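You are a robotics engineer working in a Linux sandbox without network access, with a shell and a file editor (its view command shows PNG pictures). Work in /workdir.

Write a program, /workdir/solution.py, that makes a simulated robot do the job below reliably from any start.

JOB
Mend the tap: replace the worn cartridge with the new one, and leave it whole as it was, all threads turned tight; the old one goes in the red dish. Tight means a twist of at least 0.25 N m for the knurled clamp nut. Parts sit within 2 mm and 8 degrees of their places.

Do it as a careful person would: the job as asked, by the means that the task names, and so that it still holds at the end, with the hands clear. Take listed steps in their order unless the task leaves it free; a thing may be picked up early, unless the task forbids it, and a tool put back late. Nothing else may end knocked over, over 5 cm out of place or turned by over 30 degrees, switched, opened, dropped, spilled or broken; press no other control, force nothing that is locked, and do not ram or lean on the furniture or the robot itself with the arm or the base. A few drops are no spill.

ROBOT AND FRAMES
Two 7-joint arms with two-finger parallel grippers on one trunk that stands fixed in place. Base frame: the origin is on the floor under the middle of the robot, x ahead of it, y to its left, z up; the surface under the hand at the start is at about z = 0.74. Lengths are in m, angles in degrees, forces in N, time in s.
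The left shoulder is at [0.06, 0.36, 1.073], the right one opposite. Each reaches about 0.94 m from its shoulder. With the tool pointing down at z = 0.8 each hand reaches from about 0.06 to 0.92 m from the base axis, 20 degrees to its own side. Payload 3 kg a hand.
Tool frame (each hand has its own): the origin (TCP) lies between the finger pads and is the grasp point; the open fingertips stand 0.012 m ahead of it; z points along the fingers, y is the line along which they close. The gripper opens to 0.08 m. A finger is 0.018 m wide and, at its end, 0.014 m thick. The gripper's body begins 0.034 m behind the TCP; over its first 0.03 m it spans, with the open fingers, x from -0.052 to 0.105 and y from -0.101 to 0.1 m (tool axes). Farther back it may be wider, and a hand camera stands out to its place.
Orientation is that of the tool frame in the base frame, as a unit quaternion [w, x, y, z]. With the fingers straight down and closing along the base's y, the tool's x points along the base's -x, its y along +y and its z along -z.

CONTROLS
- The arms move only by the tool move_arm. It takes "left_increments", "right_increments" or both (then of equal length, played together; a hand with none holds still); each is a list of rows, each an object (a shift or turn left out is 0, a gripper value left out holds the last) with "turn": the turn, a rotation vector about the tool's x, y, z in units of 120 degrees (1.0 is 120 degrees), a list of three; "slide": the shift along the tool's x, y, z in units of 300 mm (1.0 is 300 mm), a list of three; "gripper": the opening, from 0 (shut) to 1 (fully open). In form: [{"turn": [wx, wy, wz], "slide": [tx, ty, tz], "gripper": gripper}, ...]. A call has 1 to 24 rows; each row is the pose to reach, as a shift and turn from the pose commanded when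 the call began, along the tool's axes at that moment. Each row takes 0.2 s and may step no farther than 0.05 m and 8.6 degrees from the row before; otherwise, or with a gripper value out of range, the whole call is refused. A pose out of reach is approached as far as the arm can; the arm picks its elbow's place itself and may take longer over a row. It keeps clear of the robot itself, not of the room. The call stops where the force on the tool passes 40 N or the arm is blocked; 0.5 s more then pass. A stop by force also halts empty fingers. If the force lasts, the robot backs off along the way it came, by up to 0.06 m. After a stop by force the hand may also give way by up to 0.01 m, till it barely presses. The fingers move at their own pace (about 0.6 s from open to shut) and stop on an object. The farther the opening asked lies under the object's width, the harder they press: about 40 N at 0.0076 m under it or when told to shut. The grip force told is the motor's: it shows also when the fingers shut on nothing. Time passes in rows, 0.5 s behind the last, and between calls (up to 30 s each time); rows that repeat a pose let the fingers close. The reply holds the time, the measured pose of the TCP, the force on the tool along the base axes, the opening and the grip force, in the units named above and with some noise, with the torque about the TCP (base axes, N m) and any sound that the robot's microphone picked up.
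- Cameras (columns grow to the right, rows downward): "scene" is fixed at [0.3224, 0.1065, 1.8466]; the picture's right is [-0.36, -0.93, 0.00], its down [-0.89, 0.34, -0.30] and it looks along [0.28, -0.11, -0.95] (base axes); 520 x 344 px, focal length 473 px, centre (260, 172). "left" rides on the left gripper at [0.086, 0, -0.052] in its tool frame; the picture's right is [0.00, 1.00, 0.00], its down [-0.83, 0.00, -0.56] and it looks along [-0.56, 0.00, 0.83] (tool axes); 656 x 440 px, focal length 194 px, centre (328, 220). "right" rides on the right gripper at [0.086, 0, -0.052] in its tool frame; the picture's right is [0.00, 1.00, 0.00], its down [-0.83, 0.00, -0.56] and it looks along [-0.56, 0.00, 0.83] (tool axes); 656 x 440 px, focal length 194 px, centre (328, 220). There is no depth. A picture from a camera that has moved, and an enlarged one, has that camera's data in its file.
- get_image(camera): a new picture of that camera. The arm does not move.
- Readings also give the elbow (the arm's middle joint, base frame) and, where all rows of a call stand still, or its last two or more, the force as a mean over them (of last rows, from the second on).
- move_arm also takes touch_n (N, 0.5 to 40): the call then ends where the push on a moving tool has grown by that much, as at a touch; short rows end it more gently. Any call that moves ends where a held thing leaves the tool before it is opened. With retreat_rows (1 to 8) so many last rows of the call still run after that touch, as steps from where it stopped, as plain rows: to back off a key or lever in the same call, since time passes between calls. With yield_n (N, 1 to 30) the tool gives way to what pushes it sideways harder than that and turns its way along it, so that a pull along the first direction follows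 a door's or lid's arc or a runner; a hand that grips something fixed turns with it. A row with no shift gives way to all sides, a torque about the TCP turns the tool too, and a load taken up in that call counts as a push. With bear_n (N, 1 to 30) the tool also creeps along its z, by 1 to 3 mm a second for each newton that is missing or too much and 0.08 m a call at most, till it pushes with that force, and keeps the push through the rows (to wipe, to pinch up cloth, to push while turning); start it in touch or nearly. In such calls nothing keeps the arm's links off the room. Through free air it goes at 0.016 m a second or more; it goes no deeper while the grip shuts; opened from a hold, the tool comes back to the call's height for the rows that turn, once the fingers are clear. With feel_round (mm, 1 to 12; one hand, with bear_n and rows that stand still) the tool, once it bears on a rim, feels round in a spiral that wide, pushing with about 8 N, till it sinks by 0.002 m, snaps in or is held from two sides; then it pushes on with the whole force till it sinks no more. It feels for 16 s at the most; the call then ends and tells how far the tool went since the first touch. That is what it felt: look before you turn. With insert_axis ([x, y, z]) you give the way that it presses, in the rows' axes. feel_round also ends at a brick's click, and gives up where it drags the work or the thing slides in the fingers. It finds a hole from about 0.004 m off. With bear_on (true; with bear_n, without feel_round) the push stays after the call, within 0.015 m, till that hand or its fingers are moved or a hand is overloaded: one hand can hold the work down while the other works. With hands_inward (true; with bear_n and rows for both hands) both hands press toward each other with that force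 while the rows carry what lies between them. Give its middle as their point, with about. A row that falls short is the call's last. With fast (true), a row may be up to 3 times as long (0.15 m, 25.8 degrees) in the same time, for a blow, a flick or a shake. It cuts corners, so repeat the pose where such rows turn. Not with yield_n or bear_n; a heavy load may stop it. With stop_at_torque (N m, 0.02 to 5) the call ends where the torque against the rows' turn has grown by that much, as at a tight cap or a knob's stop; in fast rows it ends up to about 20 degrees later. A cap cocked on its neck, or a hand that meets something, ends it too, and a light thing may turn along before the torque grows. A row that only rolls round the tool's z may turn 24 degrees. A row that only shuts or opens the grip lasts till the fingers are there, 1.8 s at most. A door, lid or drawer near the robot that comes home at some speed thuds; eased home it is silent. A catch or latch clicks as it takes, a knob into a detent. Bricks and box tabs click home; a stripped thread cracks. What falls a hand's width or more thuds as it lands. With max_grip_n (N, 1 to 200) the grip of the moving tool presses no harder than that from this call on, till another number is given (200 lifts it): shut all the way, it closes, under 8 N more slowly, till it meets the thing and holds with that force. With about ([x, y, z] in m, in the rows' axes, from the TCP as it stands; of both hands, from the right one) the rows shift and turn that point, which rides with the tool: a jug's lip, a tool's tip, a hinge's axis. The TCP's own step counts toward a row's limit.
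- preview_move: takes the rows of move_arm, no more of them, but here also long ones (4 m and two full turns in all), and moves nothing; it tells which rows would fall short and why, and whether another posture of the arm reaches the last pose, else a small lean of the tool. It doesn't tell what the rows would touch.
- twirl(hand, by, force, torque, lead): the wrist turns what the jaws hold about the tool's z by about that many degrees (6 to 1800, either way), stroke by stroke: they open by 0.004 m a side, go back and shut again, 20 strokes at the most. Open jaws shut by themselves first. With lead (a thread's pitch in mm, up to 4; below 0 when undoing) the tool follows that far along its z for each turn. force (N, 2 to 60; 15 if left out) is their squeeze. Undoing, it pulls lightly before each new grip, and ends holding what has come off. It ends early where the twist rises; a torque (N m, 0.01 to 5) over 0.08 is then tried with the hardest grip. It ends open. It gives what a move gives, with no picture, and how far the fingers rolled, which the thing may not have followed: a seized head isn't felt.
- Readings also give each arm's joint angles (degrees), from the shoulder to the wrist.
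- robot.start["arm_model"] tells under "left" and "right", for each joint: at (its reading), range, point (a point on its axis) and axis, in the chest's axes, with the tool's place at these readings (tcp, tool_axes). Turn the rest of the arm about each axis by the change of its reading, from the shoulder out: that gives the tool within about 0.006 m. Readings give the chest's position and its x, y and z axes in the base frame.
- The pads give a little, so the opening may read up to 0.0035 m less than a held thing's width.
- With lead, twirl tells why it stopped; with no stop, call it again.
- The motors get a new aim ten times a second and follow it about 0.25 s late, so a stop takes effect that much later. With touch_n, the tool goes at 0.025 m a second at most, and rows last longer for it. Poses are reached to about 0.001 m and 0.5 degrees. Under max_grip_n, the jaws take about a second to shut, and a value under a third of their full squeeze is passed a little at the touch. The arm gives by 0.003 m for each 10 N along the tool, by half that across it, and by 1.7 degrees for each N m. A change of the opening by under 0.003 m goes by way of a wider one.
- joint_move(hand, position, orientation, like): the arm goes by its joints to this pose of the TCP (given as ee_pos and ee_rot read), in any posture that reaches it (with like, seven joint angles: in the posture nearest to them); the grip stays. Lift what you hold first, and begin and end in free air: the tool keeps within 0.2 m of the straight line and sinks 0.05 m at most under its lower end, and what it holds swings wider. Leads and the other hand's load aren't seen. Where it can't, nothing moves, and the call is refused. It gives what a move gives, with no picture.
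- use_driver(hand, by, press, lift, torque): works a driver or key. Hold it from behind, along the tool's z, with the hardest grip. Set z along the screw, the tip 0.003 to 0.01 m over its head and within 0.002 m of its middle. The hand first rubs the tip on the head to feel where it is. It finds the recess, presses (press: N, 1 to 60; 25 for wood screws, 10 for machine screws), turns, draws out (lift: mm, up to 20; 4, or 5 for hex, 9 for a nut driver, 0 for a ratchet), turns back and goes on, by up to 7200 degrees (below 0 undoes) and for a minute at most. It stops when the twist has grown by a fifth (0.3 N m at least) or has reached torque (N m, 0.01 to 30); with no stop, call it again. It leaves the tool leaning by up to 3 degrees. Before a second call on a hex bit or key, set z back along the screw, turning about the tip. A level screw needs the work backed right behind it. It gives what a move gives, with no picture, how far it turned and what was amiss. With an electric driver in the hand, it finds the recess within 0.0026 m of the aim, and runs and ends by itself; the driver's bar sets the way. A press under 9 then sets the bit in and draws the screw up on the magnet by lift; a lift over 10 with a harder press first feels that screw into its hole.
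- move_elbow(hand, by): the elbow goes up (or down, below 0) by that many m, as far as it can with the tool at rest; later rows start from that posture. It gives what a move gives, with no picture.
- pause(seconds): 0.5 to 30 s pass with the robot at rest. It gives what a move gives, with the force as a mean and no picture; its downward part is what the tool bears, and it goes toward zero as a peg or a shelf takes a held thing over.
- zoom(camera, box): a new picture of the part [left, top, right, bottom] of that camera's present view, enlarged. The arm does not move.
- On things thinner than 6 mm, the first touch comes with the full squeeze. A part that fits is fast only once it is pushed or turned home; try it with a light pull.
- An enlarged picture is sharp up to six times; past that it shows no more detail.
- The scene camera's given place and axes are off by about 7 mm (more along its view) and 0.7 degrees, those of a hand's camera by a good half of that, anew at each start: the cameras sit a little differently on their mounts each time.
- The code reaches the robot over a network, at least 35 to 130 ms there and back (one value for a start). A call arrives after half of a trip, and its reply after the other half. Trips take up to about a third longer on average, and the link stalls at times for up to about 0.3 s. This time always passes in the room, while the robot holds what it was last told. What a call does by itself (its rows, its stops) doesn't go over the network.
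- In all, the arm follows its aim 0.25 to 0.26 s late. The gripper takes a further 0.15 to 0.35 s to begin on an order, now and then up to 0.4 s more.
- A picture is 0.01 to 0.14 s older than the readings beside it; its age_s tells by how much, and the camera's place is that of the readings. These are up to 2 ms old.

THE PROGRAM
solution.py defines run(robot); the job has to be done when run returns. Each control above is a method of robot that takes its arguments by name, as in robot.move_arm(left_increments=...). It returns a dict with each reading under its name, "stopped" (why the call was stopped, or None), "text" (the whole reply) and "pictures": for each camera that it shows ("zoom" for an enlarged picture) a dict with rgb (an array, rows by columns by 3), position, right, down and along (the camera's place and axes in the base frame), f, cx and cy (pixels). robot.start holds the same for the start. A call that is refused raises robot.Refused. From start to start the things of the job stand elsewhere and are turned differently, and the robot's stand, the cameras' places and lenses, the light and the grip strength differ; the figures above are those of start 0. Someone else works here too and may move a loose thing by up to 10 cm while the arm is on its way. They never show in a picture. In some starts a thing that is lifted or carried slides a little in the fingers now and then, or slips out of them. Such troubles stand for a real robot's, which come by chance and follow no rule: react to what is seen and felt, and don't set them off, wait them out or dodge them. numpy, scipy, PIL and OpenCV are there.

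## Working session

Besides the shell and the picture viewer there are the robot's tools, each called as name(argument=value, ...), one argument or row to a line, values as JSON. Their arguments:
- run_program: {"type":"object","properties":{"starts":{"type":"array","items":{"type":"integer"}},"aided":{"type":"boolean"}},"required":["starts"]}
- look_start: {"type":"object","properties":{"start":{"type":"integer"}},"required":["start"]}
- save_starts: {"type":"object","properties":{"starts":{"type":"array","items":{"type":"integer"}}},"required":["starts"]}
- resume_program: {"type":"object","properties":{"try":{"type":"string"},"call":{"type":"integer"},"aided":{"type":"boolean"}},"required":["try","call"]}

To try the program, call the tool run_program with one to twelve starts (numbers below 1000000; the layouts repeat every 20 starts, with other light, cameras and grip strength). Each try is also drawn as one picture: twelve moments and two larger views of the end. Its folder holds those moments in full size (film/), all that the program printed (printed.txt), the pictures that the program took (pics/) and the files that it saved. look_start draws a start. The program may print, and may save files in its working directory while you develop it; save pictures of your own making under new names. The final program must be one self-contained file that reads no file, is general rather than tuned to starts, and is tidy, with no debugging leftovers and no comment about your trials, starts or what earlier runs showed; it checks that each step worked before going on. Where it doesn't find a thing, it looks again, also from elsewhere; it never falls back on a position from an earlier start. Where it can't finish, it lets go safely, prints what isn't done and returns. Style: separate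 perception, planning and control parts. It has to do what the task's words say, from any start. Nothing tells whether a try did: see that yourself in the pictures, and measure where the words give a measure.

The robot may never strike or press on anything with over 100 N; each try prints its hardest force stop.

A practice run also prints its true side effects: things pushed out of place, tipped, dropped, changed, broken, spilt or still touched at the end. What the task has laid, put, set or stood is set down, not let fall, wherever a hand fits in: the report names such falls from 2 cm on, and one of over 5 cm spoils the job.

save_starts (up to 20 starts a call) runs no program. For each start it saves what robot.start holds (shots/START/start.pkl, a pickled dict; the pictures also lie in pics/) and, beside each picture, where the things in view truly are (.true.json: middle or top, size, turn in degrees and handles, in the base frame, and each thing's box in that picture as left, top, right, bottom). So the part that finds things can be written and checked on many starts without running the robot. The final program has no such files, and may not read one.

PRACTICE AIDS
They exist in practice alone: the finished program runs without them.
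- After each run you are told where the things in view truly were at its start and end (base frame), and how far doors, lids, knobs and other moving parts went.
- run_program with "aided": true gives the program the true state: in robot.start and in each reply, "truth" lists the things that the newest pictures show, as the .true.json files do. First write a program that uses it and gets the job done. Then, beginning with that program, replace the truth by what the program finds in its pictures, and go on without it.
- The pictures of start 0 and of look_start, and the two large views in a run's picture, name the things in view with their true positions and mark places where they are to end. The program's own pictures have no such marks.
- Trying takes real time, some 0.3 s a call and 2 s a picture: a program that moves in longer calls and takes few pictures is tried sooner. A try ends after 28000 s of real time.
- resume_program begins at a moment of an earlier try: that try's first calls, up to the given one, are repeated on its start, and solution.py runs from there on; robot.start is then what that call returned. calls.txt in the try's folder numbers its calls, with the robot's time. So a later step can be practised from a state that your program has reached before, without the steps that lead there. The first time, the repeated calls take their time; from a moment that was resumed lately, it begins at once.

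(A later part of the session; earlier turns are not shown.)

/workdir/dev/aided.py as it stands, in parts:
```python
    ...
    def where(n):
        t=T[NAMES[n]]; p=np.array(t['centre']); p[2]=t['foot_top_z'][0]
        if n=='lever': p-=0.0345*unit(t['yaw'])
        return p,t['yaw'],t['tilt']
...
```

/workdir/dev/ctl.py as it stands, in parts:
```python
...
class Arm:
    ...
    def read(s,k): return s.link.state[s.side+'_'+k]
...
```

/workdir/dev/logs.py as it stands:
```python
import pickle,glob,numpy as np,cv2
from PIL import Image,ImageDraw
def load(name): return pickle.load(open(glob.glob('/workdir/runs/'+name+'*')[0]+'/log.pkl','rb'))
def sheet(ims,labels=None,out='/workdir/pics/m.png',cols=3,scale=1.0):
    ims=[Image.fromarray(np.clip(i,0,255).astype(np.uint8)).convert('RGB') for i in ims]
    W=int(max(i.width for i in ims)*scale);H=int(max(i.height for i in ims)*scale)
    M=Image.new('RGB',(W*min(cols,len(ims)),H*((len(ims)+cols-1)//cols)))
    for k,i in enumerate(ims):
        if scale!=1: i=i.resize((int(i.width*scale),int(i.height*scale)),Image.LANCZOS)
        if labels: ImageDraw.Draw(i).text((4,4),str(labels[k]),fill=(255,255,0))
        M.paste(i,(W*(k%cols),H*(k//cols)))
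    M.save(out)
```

View /workdir/pics/m.png

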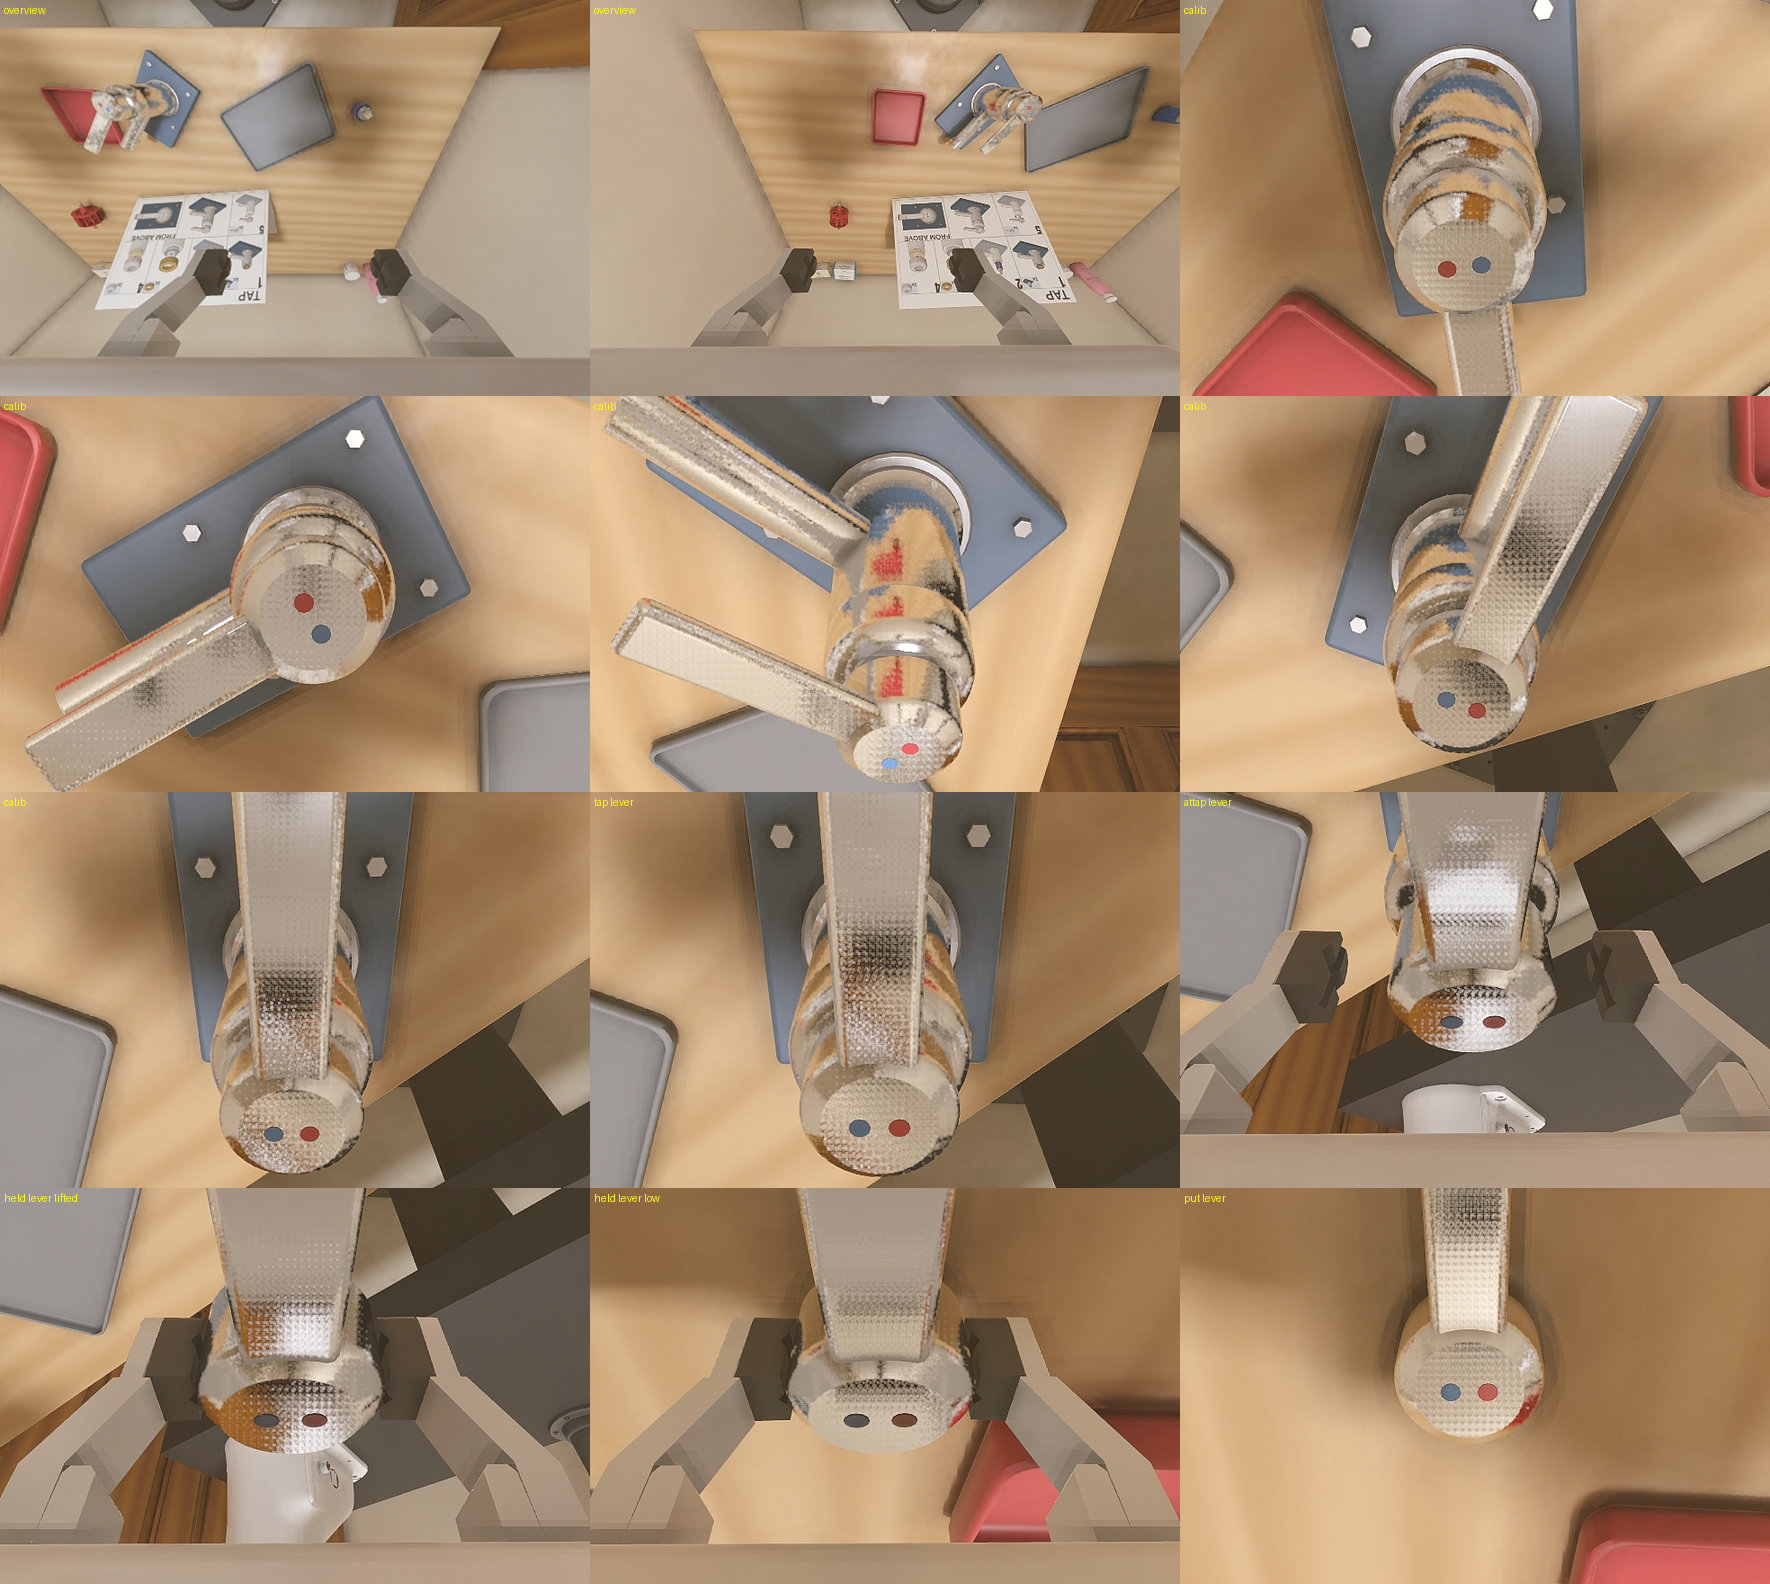

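```bash
cd /workdir; python -c "
import sys; sys.path.insert(0,'dev')
from logs import *
L=load('026_start5')
S=L[12:35]
S=[e for e in S if not e['tag'].endswith('lifted')][:20]
sheet([e['pic']['rgb'] for e in S],[e['tag'] for e in S],cols=4,scale=0.72)
S=L[35:51]
sheet([e['pic']['rgb'] for e in S],[e['tag'] for e in S],out='pics/m2.png',cols=4,scale=0.72)
"; sed -n 1,200p runs/026_start3/calls.txt | tail -12 | cut -c1-400; ls runs/026_start3 runs/026_start3/film
```

```text
34 46.2 s zoom
35 47.9 s move_arm
36 50.9 s move_arm
37 50.9 s zoom
38 52.5 s move_arm
39 55.0 s move_arm
40 55.0 s zoom
41 56.7 s move_arm
42 59.7 s move_arm
43 62.0 s move_arm
44 62.0 s zoom
45 62.1 s get_image
runs/026_start3:
calls.txt
err.npy
film
film.png
log.pkl
pics
printed.txt
solution.py

runs/026_start3/film:
00_0s.png
01_6s.png
02_14s.png
03_20s.png
04_26s.png
05_32s.png
06_39s.png
07_44s.png
08_51s.png
09_57s.png
10_62s.png
11_62s.png
```

View /workdir/pics/m.png

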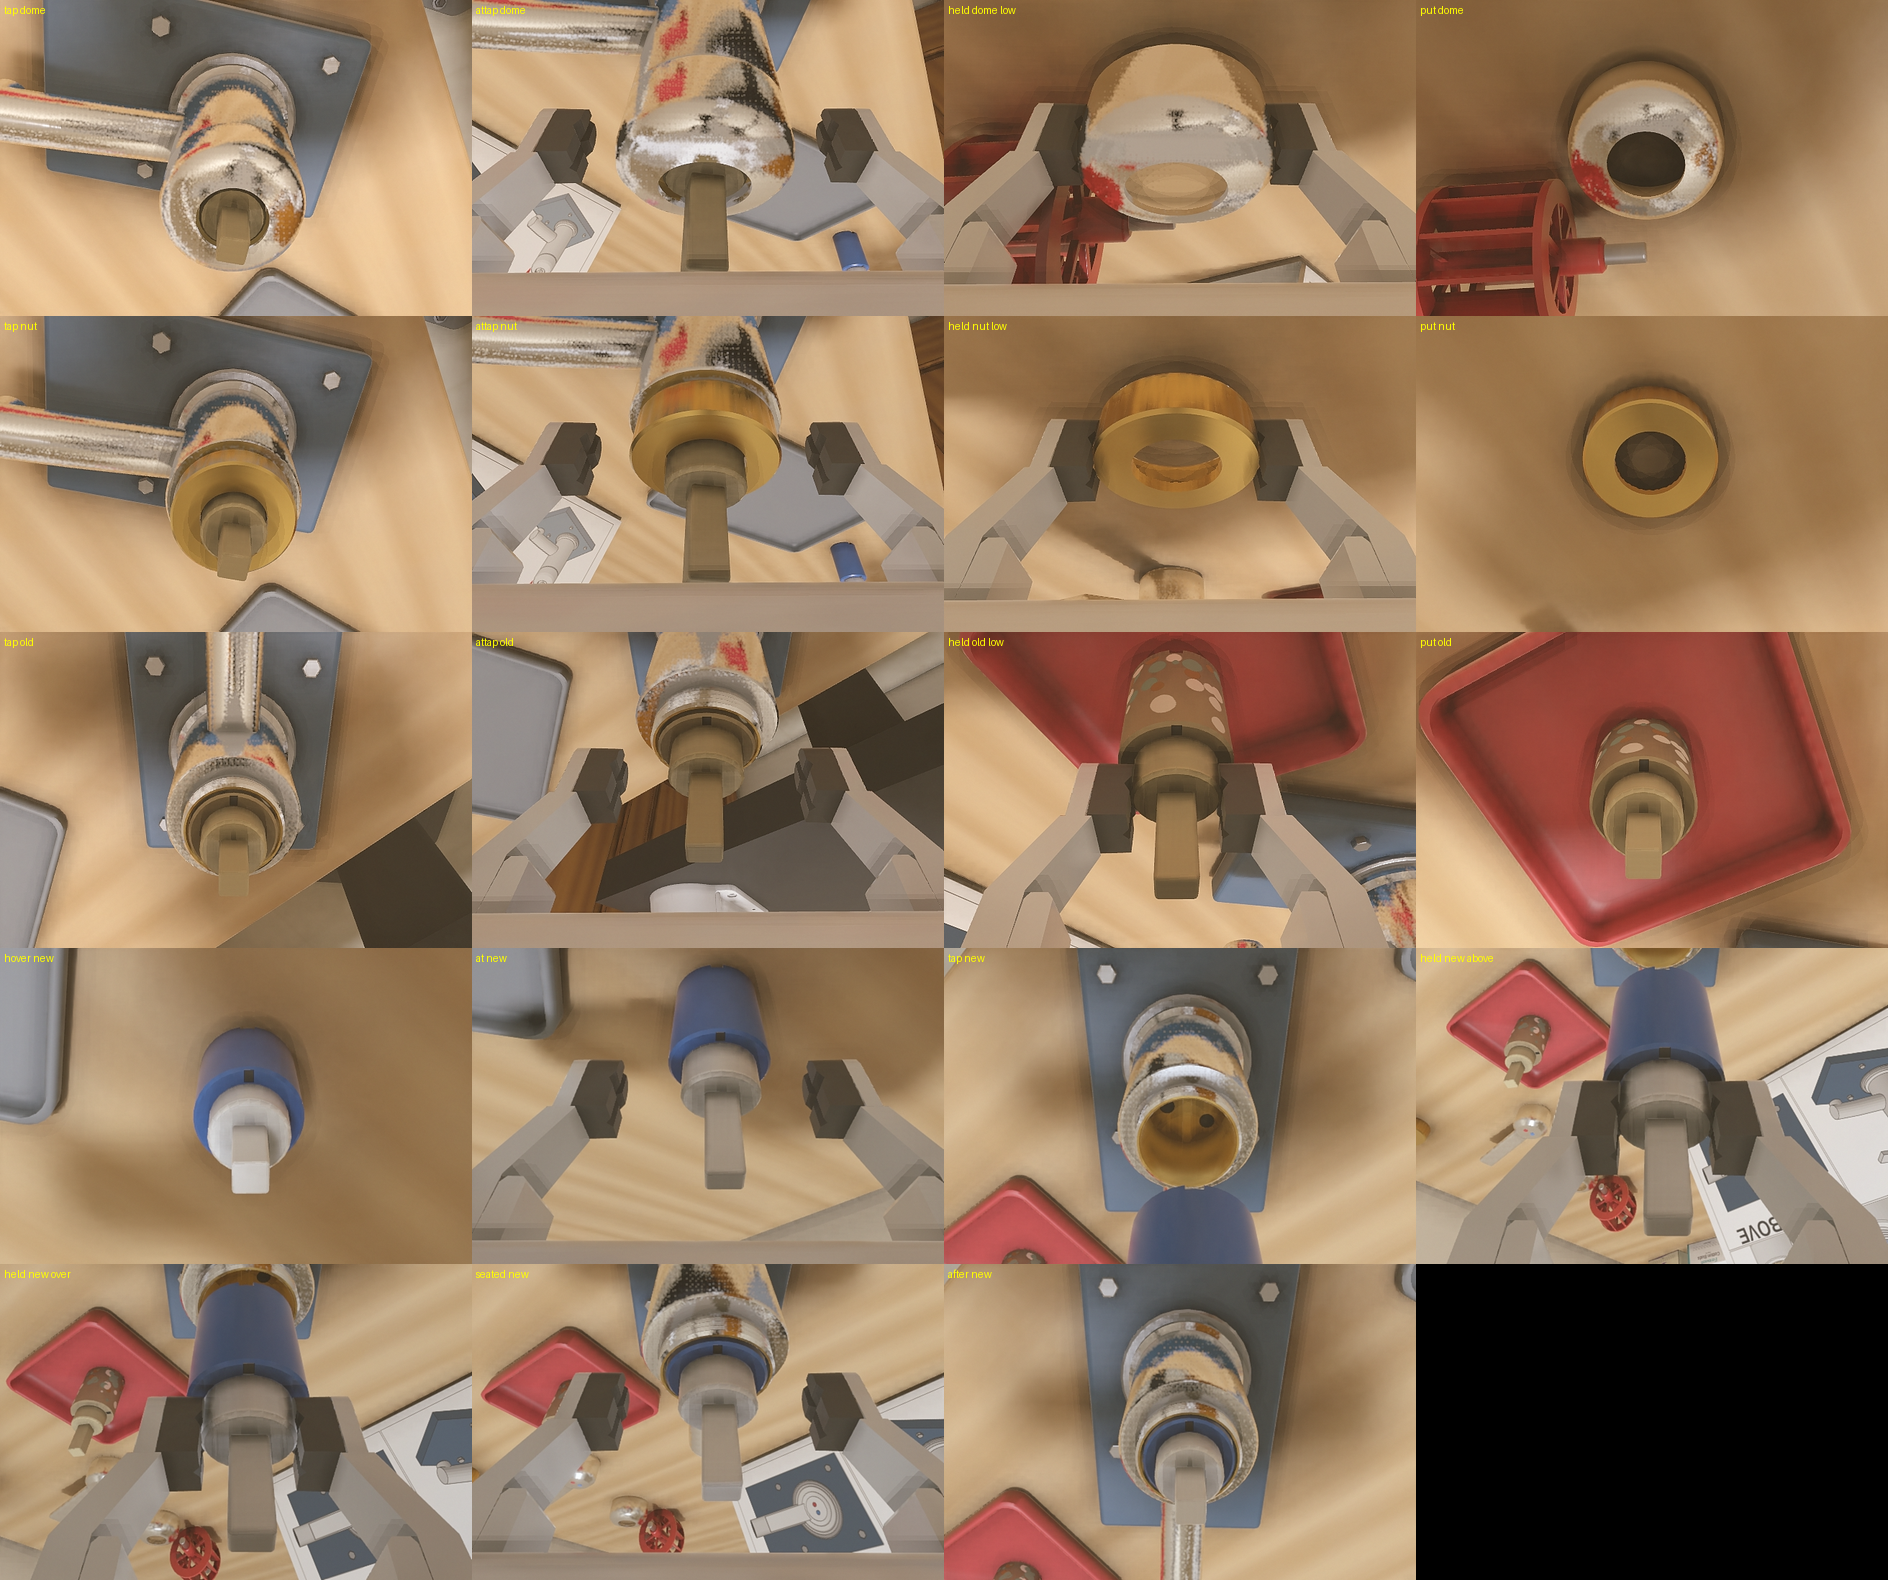

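View /workdir/pics/m2.png

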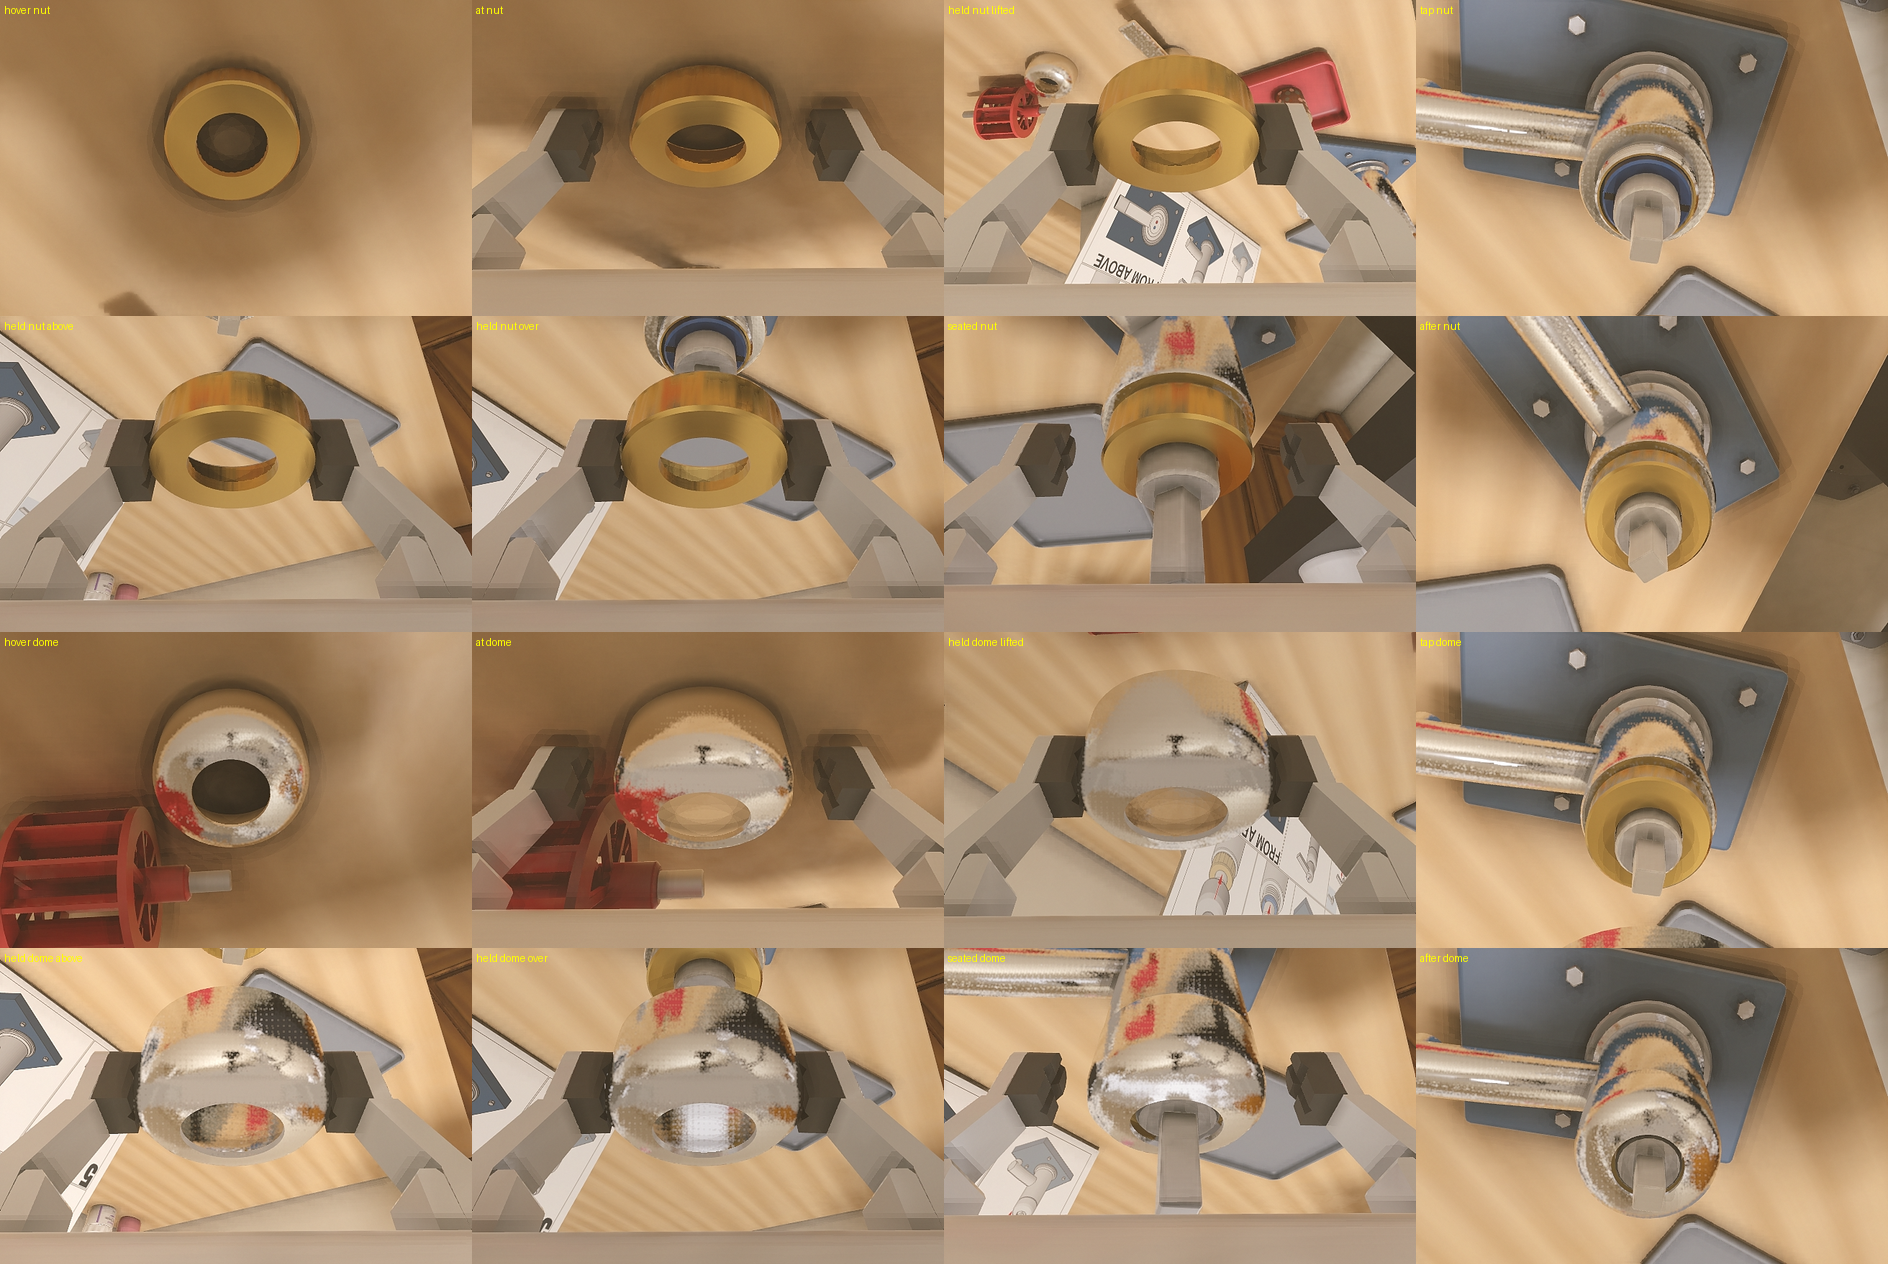

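```bash
cd /workdir; cat > dev/t1.py <<'E'
import sys; sys.path.insert(0,'dev')
from logs import *
def unit(y): return np.array([np.cos(np.radians(y)),np.sin(np.radians(y)),0])
def proj(p,X):
    v=X-np.array(p['position']); z=v@np.array(p['along'])
    return np.stack([p['cx']+p['f']*(v@np.array(p['right']))/z,p['cy']+p['f']*(v@np.array(p['down']))/z],-1)
L=load('026_start5'); t=L[2]['truth']['mixer tap']; ax=np.array(t['centre'])-0.0275*unit(t['yaw']); ax[2]=0.74
ims=[]
for i in (2,3,4,5,22,42):
    g=np.arange(-100,140,0.4)/1000; h=np.arange(-80,80,0.4)/1000
    X=ax+g[None,:,None]*unit(t['yaw'])+h[::-1,None,None]*unit(t['yaw']+90)+[0,0,0.012]
    uv=proj(L[i]['pic'],X).astype(np.float32)
    im=cv2.remap(L[i]['pic']['rgb'],uv[...,0],uv[...,1],cv2.INTER_LINEAR)
    for k in range(0,600,50): im[:,k]=im[:,k]//2+100
    for k in range(0,400,50): im[k]=im[k]//2+100
    ims.append(im)
sheet(ims)
for k,v in L[-1]['truth'].items(): print(k,v)
E
python dev/t1.py; cat shots/0/pics/000_right.json; python - <<'E'
import pickle
for s in range(20):
    d=pickle.load(open(f'/workdir/shots/{s}/start.pkl','rb')); p=d['pictures']
    print(s,[ (k,round(v['f'],1),v['cx'],v['cy']) for k,v in p.items()],p['scene']['position'],p['scene']['along'],d['chest position'])
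E
```

```text
mixer tap {'name': 'mixer tap', 'centre': [0.463, -0.036, 0.798], 'size': [0.185, 0.11, 0.117], 'yaw': -42.0, 'tilt': 0, 'foot_top_z': [0.74, 0.857]}
new cartridge {'name': 'new cartridge', 'centre': [0.443, -0.017, 0.856], 'size': [0.035, 0.035, 0.073], 'yaw': 140.0, 'tilt': 0, 'foot_top_z': [0.82, 0.893]}
chrome dome cover {'name': 'chrome dome cover', 'centre': [0.443, -0.018, 0.859], 'size': [0.056, 0.056, 0.025], 'yaw': -43.0, 'tilt': 0, 'foot_top_z': [0.847, 0.872]}
tap lever {'name': 'tap lever', 'centre': [0.468, -0.04, 0.892], 'size': [0.111, 0.042, 0.036], 'yaw': -42.0, 'tilt': 0, 'foot_top_z': [0.874, 0.91]}
mixer scrap {'name': 'mixer scrap', 'top': [0.484, -0.217, 0.744], 'size': [0.112, 0.112], 'yaw': -94.0}
grey parts tray {'name': 'grey parts tray', 'centre': [0.502, 0.237, 0.746], 'size': [0.24, 0.17, 0.013], 'yaw': -65.0, 'tilt': 0, 'foot_top_z': [0.74, 0.753]}
red dish {'name': 'red dish', 'centre': [0.484, -0.217, 0.751], 'size': [0.12, 0.12, 0.022], 'yaw': -94.0, 'tilt': 0, 'foot_top_z': [0.74, 0.762]}
tap leaflet {'name': 'tap leaflet', 'centre': [0.799, -0.006, 0.873], 'size': [0.42, 0.193, 0.265], 'yaw': -85.0, 'tilt': 0, 'foot_top_z': [0.74, 1.005]}
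paddle wheel {'name': 'paddle wheel', 'centre': [0.778, -0.39, 0.769], 'size': [0.058, 0.108, 0.058], 'yaw': -116.0, 'tilt': 30, 'foot_top_z': [0.729, 0.809]}
knurled clamp nut {'name': 'knurled clamp nut', 'centre': [0.443, -0.017, 0.855], 'size': [0.049, 0.049, 0.014], 'yaw': 121.0, 'tilt': 0, 'foot_top_z': [0.848, 0.862]}
worn cartridge {'name': 'worn cartridge', 'centre': [0.485, -0.219, 0.78], 'size': [0.035, 0.035, 0.073], 'yaw': -121.0, 'tilt': 0, 'foot_top_z': [0.744, 0.817]}
cotton bud box {'name': 'cotton bud box', 'centre': [1.085, -0.415, 0.76], 'size': [0.09, 0.072, 0.04], 'yaw': -96.0, 'tilt': 0, 'foot_top_z': [0.74, 0.78]}
soap carton {'name': 'soap carton', 'centre': [1.085, -0.525, 0.757], 'size': [0.088, 0.058, 0.034], 'yaw': -85.0, 'tilt': 0, 'foot_top_z': [0.74, 0.774]}
{"position": [0.5393, -0.2306, 1.1921], "right": [-0.0003, 1.0, -0.0012], "down": [0.827, 0.0009, 0.5622], "along": [0.5622, -0.0008, -0.827], "f": 193.5, "cx": 328.0, "cy": 220.0, "age_s": 0.043}0 [('scene', 472.6, 260.0, 172.0), ('right', 193.5, 328.0, 220.0), ('left', 193.5, 328.0, 220.0)] [0.3224 0.1065 1.8466] [ 0.28   -0.1075 -0.954 ] [-0.0, -0.0002, 1.073]
1 [('scene', 430.2, 260.0, 172.0), ('right', 193.5, 328.0, 220.0), ('left', 193.5, 328.0, 220.0)] [ 0.2187 -0.1469  1.845 ] [ 0.1744  0.0868 -0.9808] [-0.0, 0.0001, 1.073]
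2 [('scene', 420.3, 260.0, 172.0), ('right', 193.5, 328.0, 220.0), ('left', 193.5, 328.0, 220.0)] [ 0.3448 -0.0549  1.7999] [ 0.2483  0.1198 -0.9612] [-0.0001, -0.0001, 1.073]
3 [('scene', 472.6, 260.0, 172.0), ('right', 193.5, 328.0, 220.0), ('left', 193.5, 328.0, 220.0)] [0.2003 0.1234 2.0982] [ 0.2808 -0.2009 -0.9385] [-0.0, -0.0, 1.0731]
4 [('scene', 472.6, 260.0, 172.0), ('right', 193.5, 328.0, 220.0), ('left', 193.5, 328.0, 220.0)] [0.3693 0.0462 1.7298] [ 0.2565 -0.2448 -0.935 ] [0.0002, 0.0, 1.0729]
5 [('scene', 393.8, 260.0, 172.0), ('right', 193.5, 328.0, 220.0), ('left', 193.5, 328.0, 220.0)] [ 0.1574 -0.0878  1.7888] [ 0.2052  0.1898 -0.9601] [-0.0001, -0.0002, 1.0732]
6 [('scene', 245.4, 260.0, 172.0), ('right', 193.5, 328.0, 220.0), ('left', 193.5, 328.0, 220.0)] [-0.0772 -0.0114  1.5119] [ 0.7061 -0.0926 -0.7021] [0.0002, -0.0, 1.073]
7 [('scene', 472.6, 260.0, 172.0), ('right', 193.5, 328.0, 220.0), ('left', 193.5, 328.0, 220.0)] [0.2094 0.22   2.1863] [ 0.2736 -0.155  -0.9493] [-0.0001, 0.0001, 1.0731]
8 [('scene', 472.6, 260.0, 172.0), ('right', 193.5, 328.0, 220.0), ('left', 193.5, 328.0, 220.0)] [ 0.2683 -0.0778  1.7609] [ 0.3589 -0.0723 -0.9306] [-0.0, -0.0001, 1.073]
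9 [('scene', 472.6, 260.0, 172.0), ('right', 193.5, 328.0, 220.0), ('left', 193.5, 328.0, 220.0)] [ 0.4063 -0.1827  1.7902] [ 0.206   0.1734 -0.9631] [-0.0001, 0.0001, 1.0729]
10 [('scene', 472.6, 260.0, 172.0), ('right', 193.5, 328.0, 220.0), ('left', 193.5, 328.0, 220.0)] [0.1646 0.2289 1.5629] [ 0.5278 -0.4532 -0.7184] [0.0001, -0.0, 1.0729]
11 [('scene', 424.3, 260.0, 172.0), ('right', 193.5, 328.0, 220.0), ('left', 193.5, 328.0, 220.0)] [0.1382 0.6772 1.4859] [ 0.4667 -0.639  -0.6115] [0.0001, 0.0001, 1.0729]
12 [('scene', 472.6, 260.0, 172.0), ('right', 193.5, 328.0, 220.0), ('left', 193.5, 328.0, 220.0)] [ 0.2517 -0.0333  1.7505] [ 0.2585 -0.0211 -0.9658] [-0.0, -0.0001, 1.0731]
13 [('scene', 404.3, 260.0, 172.0), ('right', 193.5, 328.0, 220.0), ('left', 193.5, 328.0, 220.0)] [0.2305 0.5163 1.3812] [ 0.3488 -0.7644 -0.5423] [0.0, 0.0001, 1.0729]
14 [('scene', 427.9, 260.0, 172.0), ('right', 193.5, 328.0, 220.0), ('left', 193.5, 328.0, 220.0)] [ 0.1388 -0.193   1.6836] [ 0.39    0.3694 -0.8435] [0.0001, -0.0001, 1.0729]
15 [('scene', 472.6, 260.0, 172.0), ('right', 193.5, 328.0, 220.0), ('left', 193.5, 328.0, 220.0)] [0.1741 0.5734 1.2275] [ 0.4876 -0.803  -0.3427] [0.0, -0.0001, 1.0728]
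16 [('scene', 472.6, 260.0, 172.0), ('right', 193.5, 328.0, 220.0), ('left', 193.5, 328.0, 220.0)] [0.0503 0.0996 2.0588] [ 0.3641 -0.0176 -0.9312] [-0.0, 0.0, 1.0729]
17 [('scene', 472.6, 260.0, 172.0), ('right', 193.5, 328.0, 220.0), ('left', 193.5, 328.0, 220.0)] [ 0.4186 -0.0627  1.7742] [ 0.2013 -0.0499 -0.9783] [0.0001, -0.0, 1.073]
18 [('scene', 461.8, 260.0, 172.0), ('right', 193.5, 328.0, 220.0), ('left', 193.5, 328.0, 220.0)] [-0.0175  0.5541  1.4285] [ 0.6243 -0.5118 -0.5902] [0.0, 0.0001, 1.0732]
19 [('scene', 428.2, 260.0, 172.0), ('right', 193.5, 328.0, 220.0), ('left', 193.5, 328.0, 220.0)] [0.2812 0.0259 1.8374] [ 0.2087  0.0805 -0.9747] [0.0001, -0.0, 1.0729]
```

View /workdir/pics/m.png

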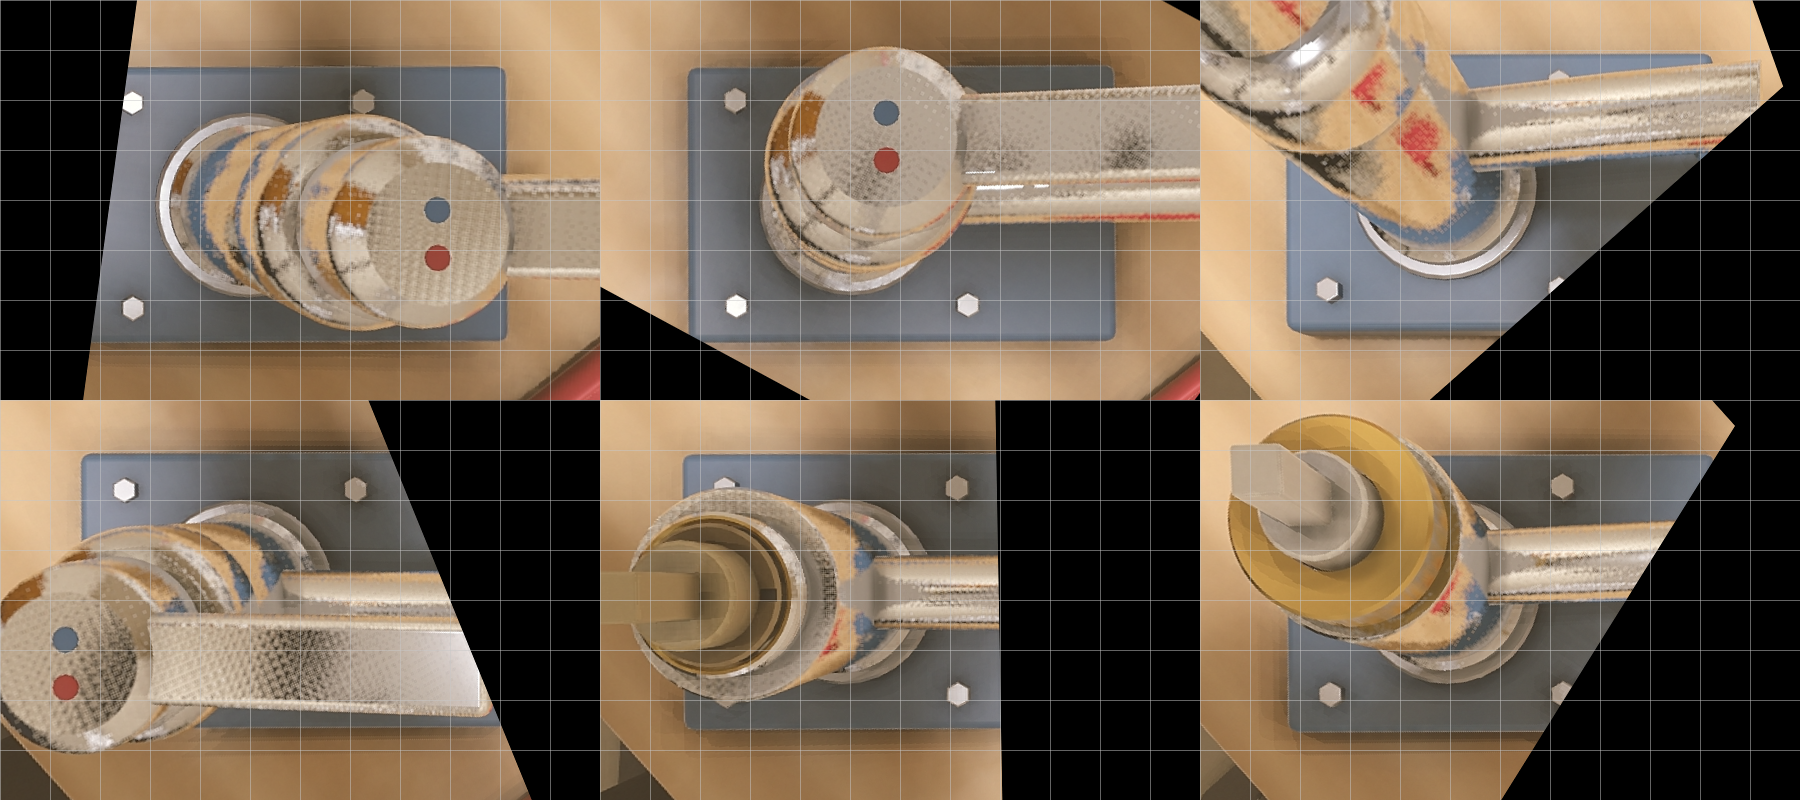

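```bash
cd /workdir; mkdir -p src; cat > src/a_geometry.py <<'E'
"""Mend the mixer tap: change the worn cartridge for the new one and fit all parts again.

Geometry and models say what the things are like, perception finds them in pictures,
planning chooses hands, grips and places, control moves the arms, and the job ties them together.
"""
import itertools
from dataclasses import dataclass

import cv2
import numpy as np
from scipy import ndimage
from scipy.optimize import least_squares
from scipy.spatial import ConvexHull, cKDTree
from scipy.spatial.transform import Rotation

# ======================================================================================
# Geometry: poses are 4 x 4 matrices, lengths are in m and angles in degrees
# ======================================================================================

MM = 0.001
UP = np.array([0.0, 0.0, 1.0])


class Trouble(Exception):
    """A step did not work; the text says what is amiss."""


def wrap(angle, period=360):
    return (angle + period / 2) % period - period / 2


def heading(yaw):
    return np.array([np.cos(np.radians(yaw)), np.sin(np.radians(yaw)), 0.0])


def frame(position=(0, 0, 0), yaw=0.0, pitch=0.0, roll=0.0):
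    pose = np.eye(4)
    pose[:3, :3] = Rotation.from_euler("ZYX", [yaw, pitch, roll], degrees=True).as_matrix()
    pose[:3, 3] = position
    return pose


def inverse(pose):
    result = np.eye(4)
    result[:3, :3] = pose[:3, :3].T
    result[:3, 3] = -pose[:3, :3].T @ pose[:3, 3]
    return result


def apply(pose, points):
    return np.asarray(points) @ pose[:3, :3].T + pose[:3, 3]


def nudged(pose, step):
    """The pose shifted by step[:3] and turned about its origin by step[3:], in the outer axes."""
    result = pose.copy()
    result[:3, :3] = Rotation.from_rotvec(step[3:], degrees=True).as_matrix() @ pose[:3, :3]
    result[:3, 3] += step[:3]
    return result


def difference(pose, origin):
    """The step that nudges origin onto pose."""
    turn = Rotation.from_matrix(pose[:3, :3] @ origin[:3, :3].T).as_rotvec(degrees=True)
    return np.r_[pose[:3, 3] - origin[:3, 3], turn]


def shifted(pose, shift):
    return frame(shift) @ pose


def yaw_of(pose):
    return np.degrees(np.arctan2(pose[1, 0], pose[0, 0]))


def tilt_of(pose):
    return np.degrees(np.arccos(np.clip(pose[2, 2], -1, 1)))


def flat_distance(a, b):
    return float(np.hypot(a[0] - b[0], a[1] - b[1]))


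E
cat > /tmp/core.py <<'E'
class Solid:
    """A convex piece of a model, given by its corners in mm."""

    def __init__(self, corners):
        self.hull = ConvexHull(np.asarray(corners, float) * MM)
        self.planes = np.unique(self.hull.equations.round(6), axis=0)

    def edges(self):
        """Each edge as its two ends and the normals of the faces that meet in it."""
        normals = self.hull.equations[:, :3]
        for i, (corners, neighbours) in enumerate(zip(self.hull.simplices, self.hull.neighbors)):
            for k, j in enumerate(neighbours):
                if j > i and normals[i] @ normals[j] < 0.9999:
                    yield (*self.hull.points[np.delete(corners, k)], normals[i], normals[j])

    def hides(self, points, eye):
        planes = self.planes
        here = points @ planes[:, :3].T + planes[:, 3] + 0.15 * MM
        there = planes[:, :3] @ eye + planes[:, 3] + 0.15 * MM
        crossing = here / (here - there + 1e-12)
        enter = np.where(here > 0, np.where(there > 0, 2, crossing), 0).max(axis=1)
        leave = np.where((there > 0) & (here <= 0), crossing, 1).min(axis=1)
        return enter < leave


def ring(radius, z, at=(0, 0), sides=48, phase=0):
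    angles = np.radians(phase + np.arange(sides) * 360 / sides)
    return np.c_[at[0] + radius * np.cos(angles), at[1] + radius * np.sin(angles), np.full(sides, z)]


def turned(*profile):
    """A solid of revolution about z from (radius, height) pairs."""
    return Solid(np.vstack([ring(radius, z) for radius, z in profile]))


def block(xs, ys, zs):
    return Solid(list(itertools.product(xs, ys, zs)))


class Model:
    """What shows of a thing: the creases and outlines of its solids, and the loops drawn on them."""

    def __init__(self, solids, loops=(), spacing=1.5 * MM):
        self.solids, self.loops = list(solids), list(loops)
        edges = [edge for solid in self.solids for edge in solid.edges()]
        for loop, side in self.loops:
            loop = np.asarray(loop) * MM
            edges += [(a, b, side * UP, side * UP) for a, b in zip(loop, np.roll(loop, 1, axis=0))]
        rows = []
        for a, b, one, other in edges:
            length = np.linalg.norm(b - a)
            count = max(1, round(length / spacing))
            sharp = not 0.87 < one @ other < 0.99995
            for t in (np.arange(count) + 0.5) / count:
                rows.append([*(a + t * (b - a)), *(b - a) / length, *one, *other, sharp, length / count])
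        rows = np.array(rows)
        self.points, self.tangents, self.one, self.other = np.split(rows[:, :12], 4, axis=1)
        self.sharp, self.lengths = rows[:, 12] > 0, rows[:, 13]
        self.corners = np.vstack([solid.hull.points for solid in self.solids])

    def hides(self, points, eye):
        return np.any([solid.hides(points, eye) for solid in self.solids], axis=0)

    def visible(self, eye):
        """The indices of the edge points that are seen from the eye."""
        rays = eye - self.points
        one, other = (self.one * rays).sum(axis=1) > 0, (self.other * rays).sum(axis=1) > 0
        chosen = np.flatnonzero(np.where(self.sharp, one | other, one != other))
        return chosen[~self.hides(self.points[chosen], eye)]
E
cat > /tmp/view.py <<'E'
class View:
    """A picture with its camera's pose, and the oriented edges found in it."""

    DIRECTIONS = 12

    def __init__(self, picture, correction=np.eye(4), screens=()):
        self.rgb = np.asarray(picture["rgb"], np.float32)
        self.f, self.centre = picture["f"], np.array([picture["cx"], picture["cy"]]) - 0.5
        self.size = np.array(self.rgb.shape[1::-1])
        self.given = frame(picture["position"])
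        axes = np.array([picture["right"], picture["down"], picture["along"]]).T
        self.given[:3, :3] = Rotation.from_matrix(axes).as_matrix()
        self.pose = self.given @ correction
        self.screens = list(screens)
        self._edges, self._maps = None, {}

    def project(self, points):
        local = apply(inverse(self.pose), points)
        return self.centre + self.f * local[..., :2] / np.maximum(local[..., 2:], 1e-3)

    def inside(self, pixels, border=3):
        return ((pixels > border) & (pixels < self.size - 1 - border)).all(axis=-1)

    def screened(self, points, others=()):
        hidden = np.zeros(len(points), bool)
        for model, pose in [*self.screens, *others]:
            back = inverse(pose)
            hidden |= model.hides(apply(back, points), apply(back, self.pose[:3, 3]))
        return hidden

    def pixels_per_metre(self, point):
        return self.f / max(apply(inverse(self.pose), point)[2], 0.02)

    @property
    def edges(self):
        """The places of the picture's sharp edges, and the angles of their normals."""
        if self._edges is None:
            image = cv2.GaussianBlur(np.sqrt(self.rgb + 10), (0, 0), 1.0)
            gx, gy = (cv2.Sobel(image, -1, *order, scale=1 / 8) for order in ((1, 0), (0, 1)))
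            xx, xy, yy = ((a * b).sum(axis=2) for a, b in ((gx, gx), (gx, gy), (gy, gy)))
            angle = 0.5 * np.arctan2(cv2.GaussianBlur(2 * xy, (0, 0), 1.2), cv2.GaussianBlur(xx - yy, (0, 0), 1.2))
            c, s = np.cos(angle), np.sin(angle)
            strength = np.sqrt(np.maximum(xx * c * c + 2 * xy * c * s + yy * s * s, 0))
            v, u = np.indices(angle.shape, np.float32)
            far, before, after, beyond = (
                cv2.remap(strength, u + k * c, v + k * s, cv2.INTER_LINEAR, borderMode=cv2.BORDER_REPLICATE)
                for k in (-3, -1, 1, 3))
            peak = (strength >= before) & (strength > after)
            peak &= strength - (far + beyond) / 2 > max(0.025, 1.5 * np.median(strength))
            offset = 0.5 * (after - before)[peak] / (2 * strength - before - after)[peak]
            places = np.c_[u[peak] + offset * c[peak], v[peak] + offset * s[peak]]
            self._edges = places, angle[peak]
        return self._edges
E
cat > dev/t2.py <<'E'
import sys; sys.path.insert(0,'dev')
from logs import *
exec(open('src/a_geometry.py').read()); exec(open('/tmp/core.py').read()); exec(open('/tmp/view.py').read())
import time
ims=[];lab=[]
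for run,tags in (('026_start5',['tap dome','held dome low','held nut above','hover nut']),('026_start6',['calib','held dome above','hover dome','hover new']),('026_start7',['tap nut','held lever above','hover lever','at nut'])):
    L=load(run)
    for t in tags:
        e=[e for e in L if e['tag']==t][0]
        t0=time.time(); v=View(e['pic']); p,a=v.edges; print(len(p),time.time()-t0)
        im=(v.rgb*0.6).astype(np.uint8); q=p.round().astype(int).clip(0,[655,439])
        col=cv2.cvtColor(np.stack([(a%np.pi)/np.pi*180,a*0+255,a*0+255],-1).astype(np.uint8)[None],cv2.COLOR_HSV2RGB)[0]
        im[q[:,1],q[:,0]]=col; ims.append(im); lab.append(t)
sheet(ims,lab,cols=3)
E
python dev/t2.py
```

```text
14632 0.056537628173828125
15487 0.02916574478149414
14759 0.02850818634033203
4475 0.028537988662719727
12560 0.03003716468811035
16624 0.029704570770263672
7445 0.027942895889282227
8568 0.02785038948059082
13587 0.024958133697509766
16833 0.024258852005004883
10320 0.024090051651000977
10787 0.023936033248901367
```

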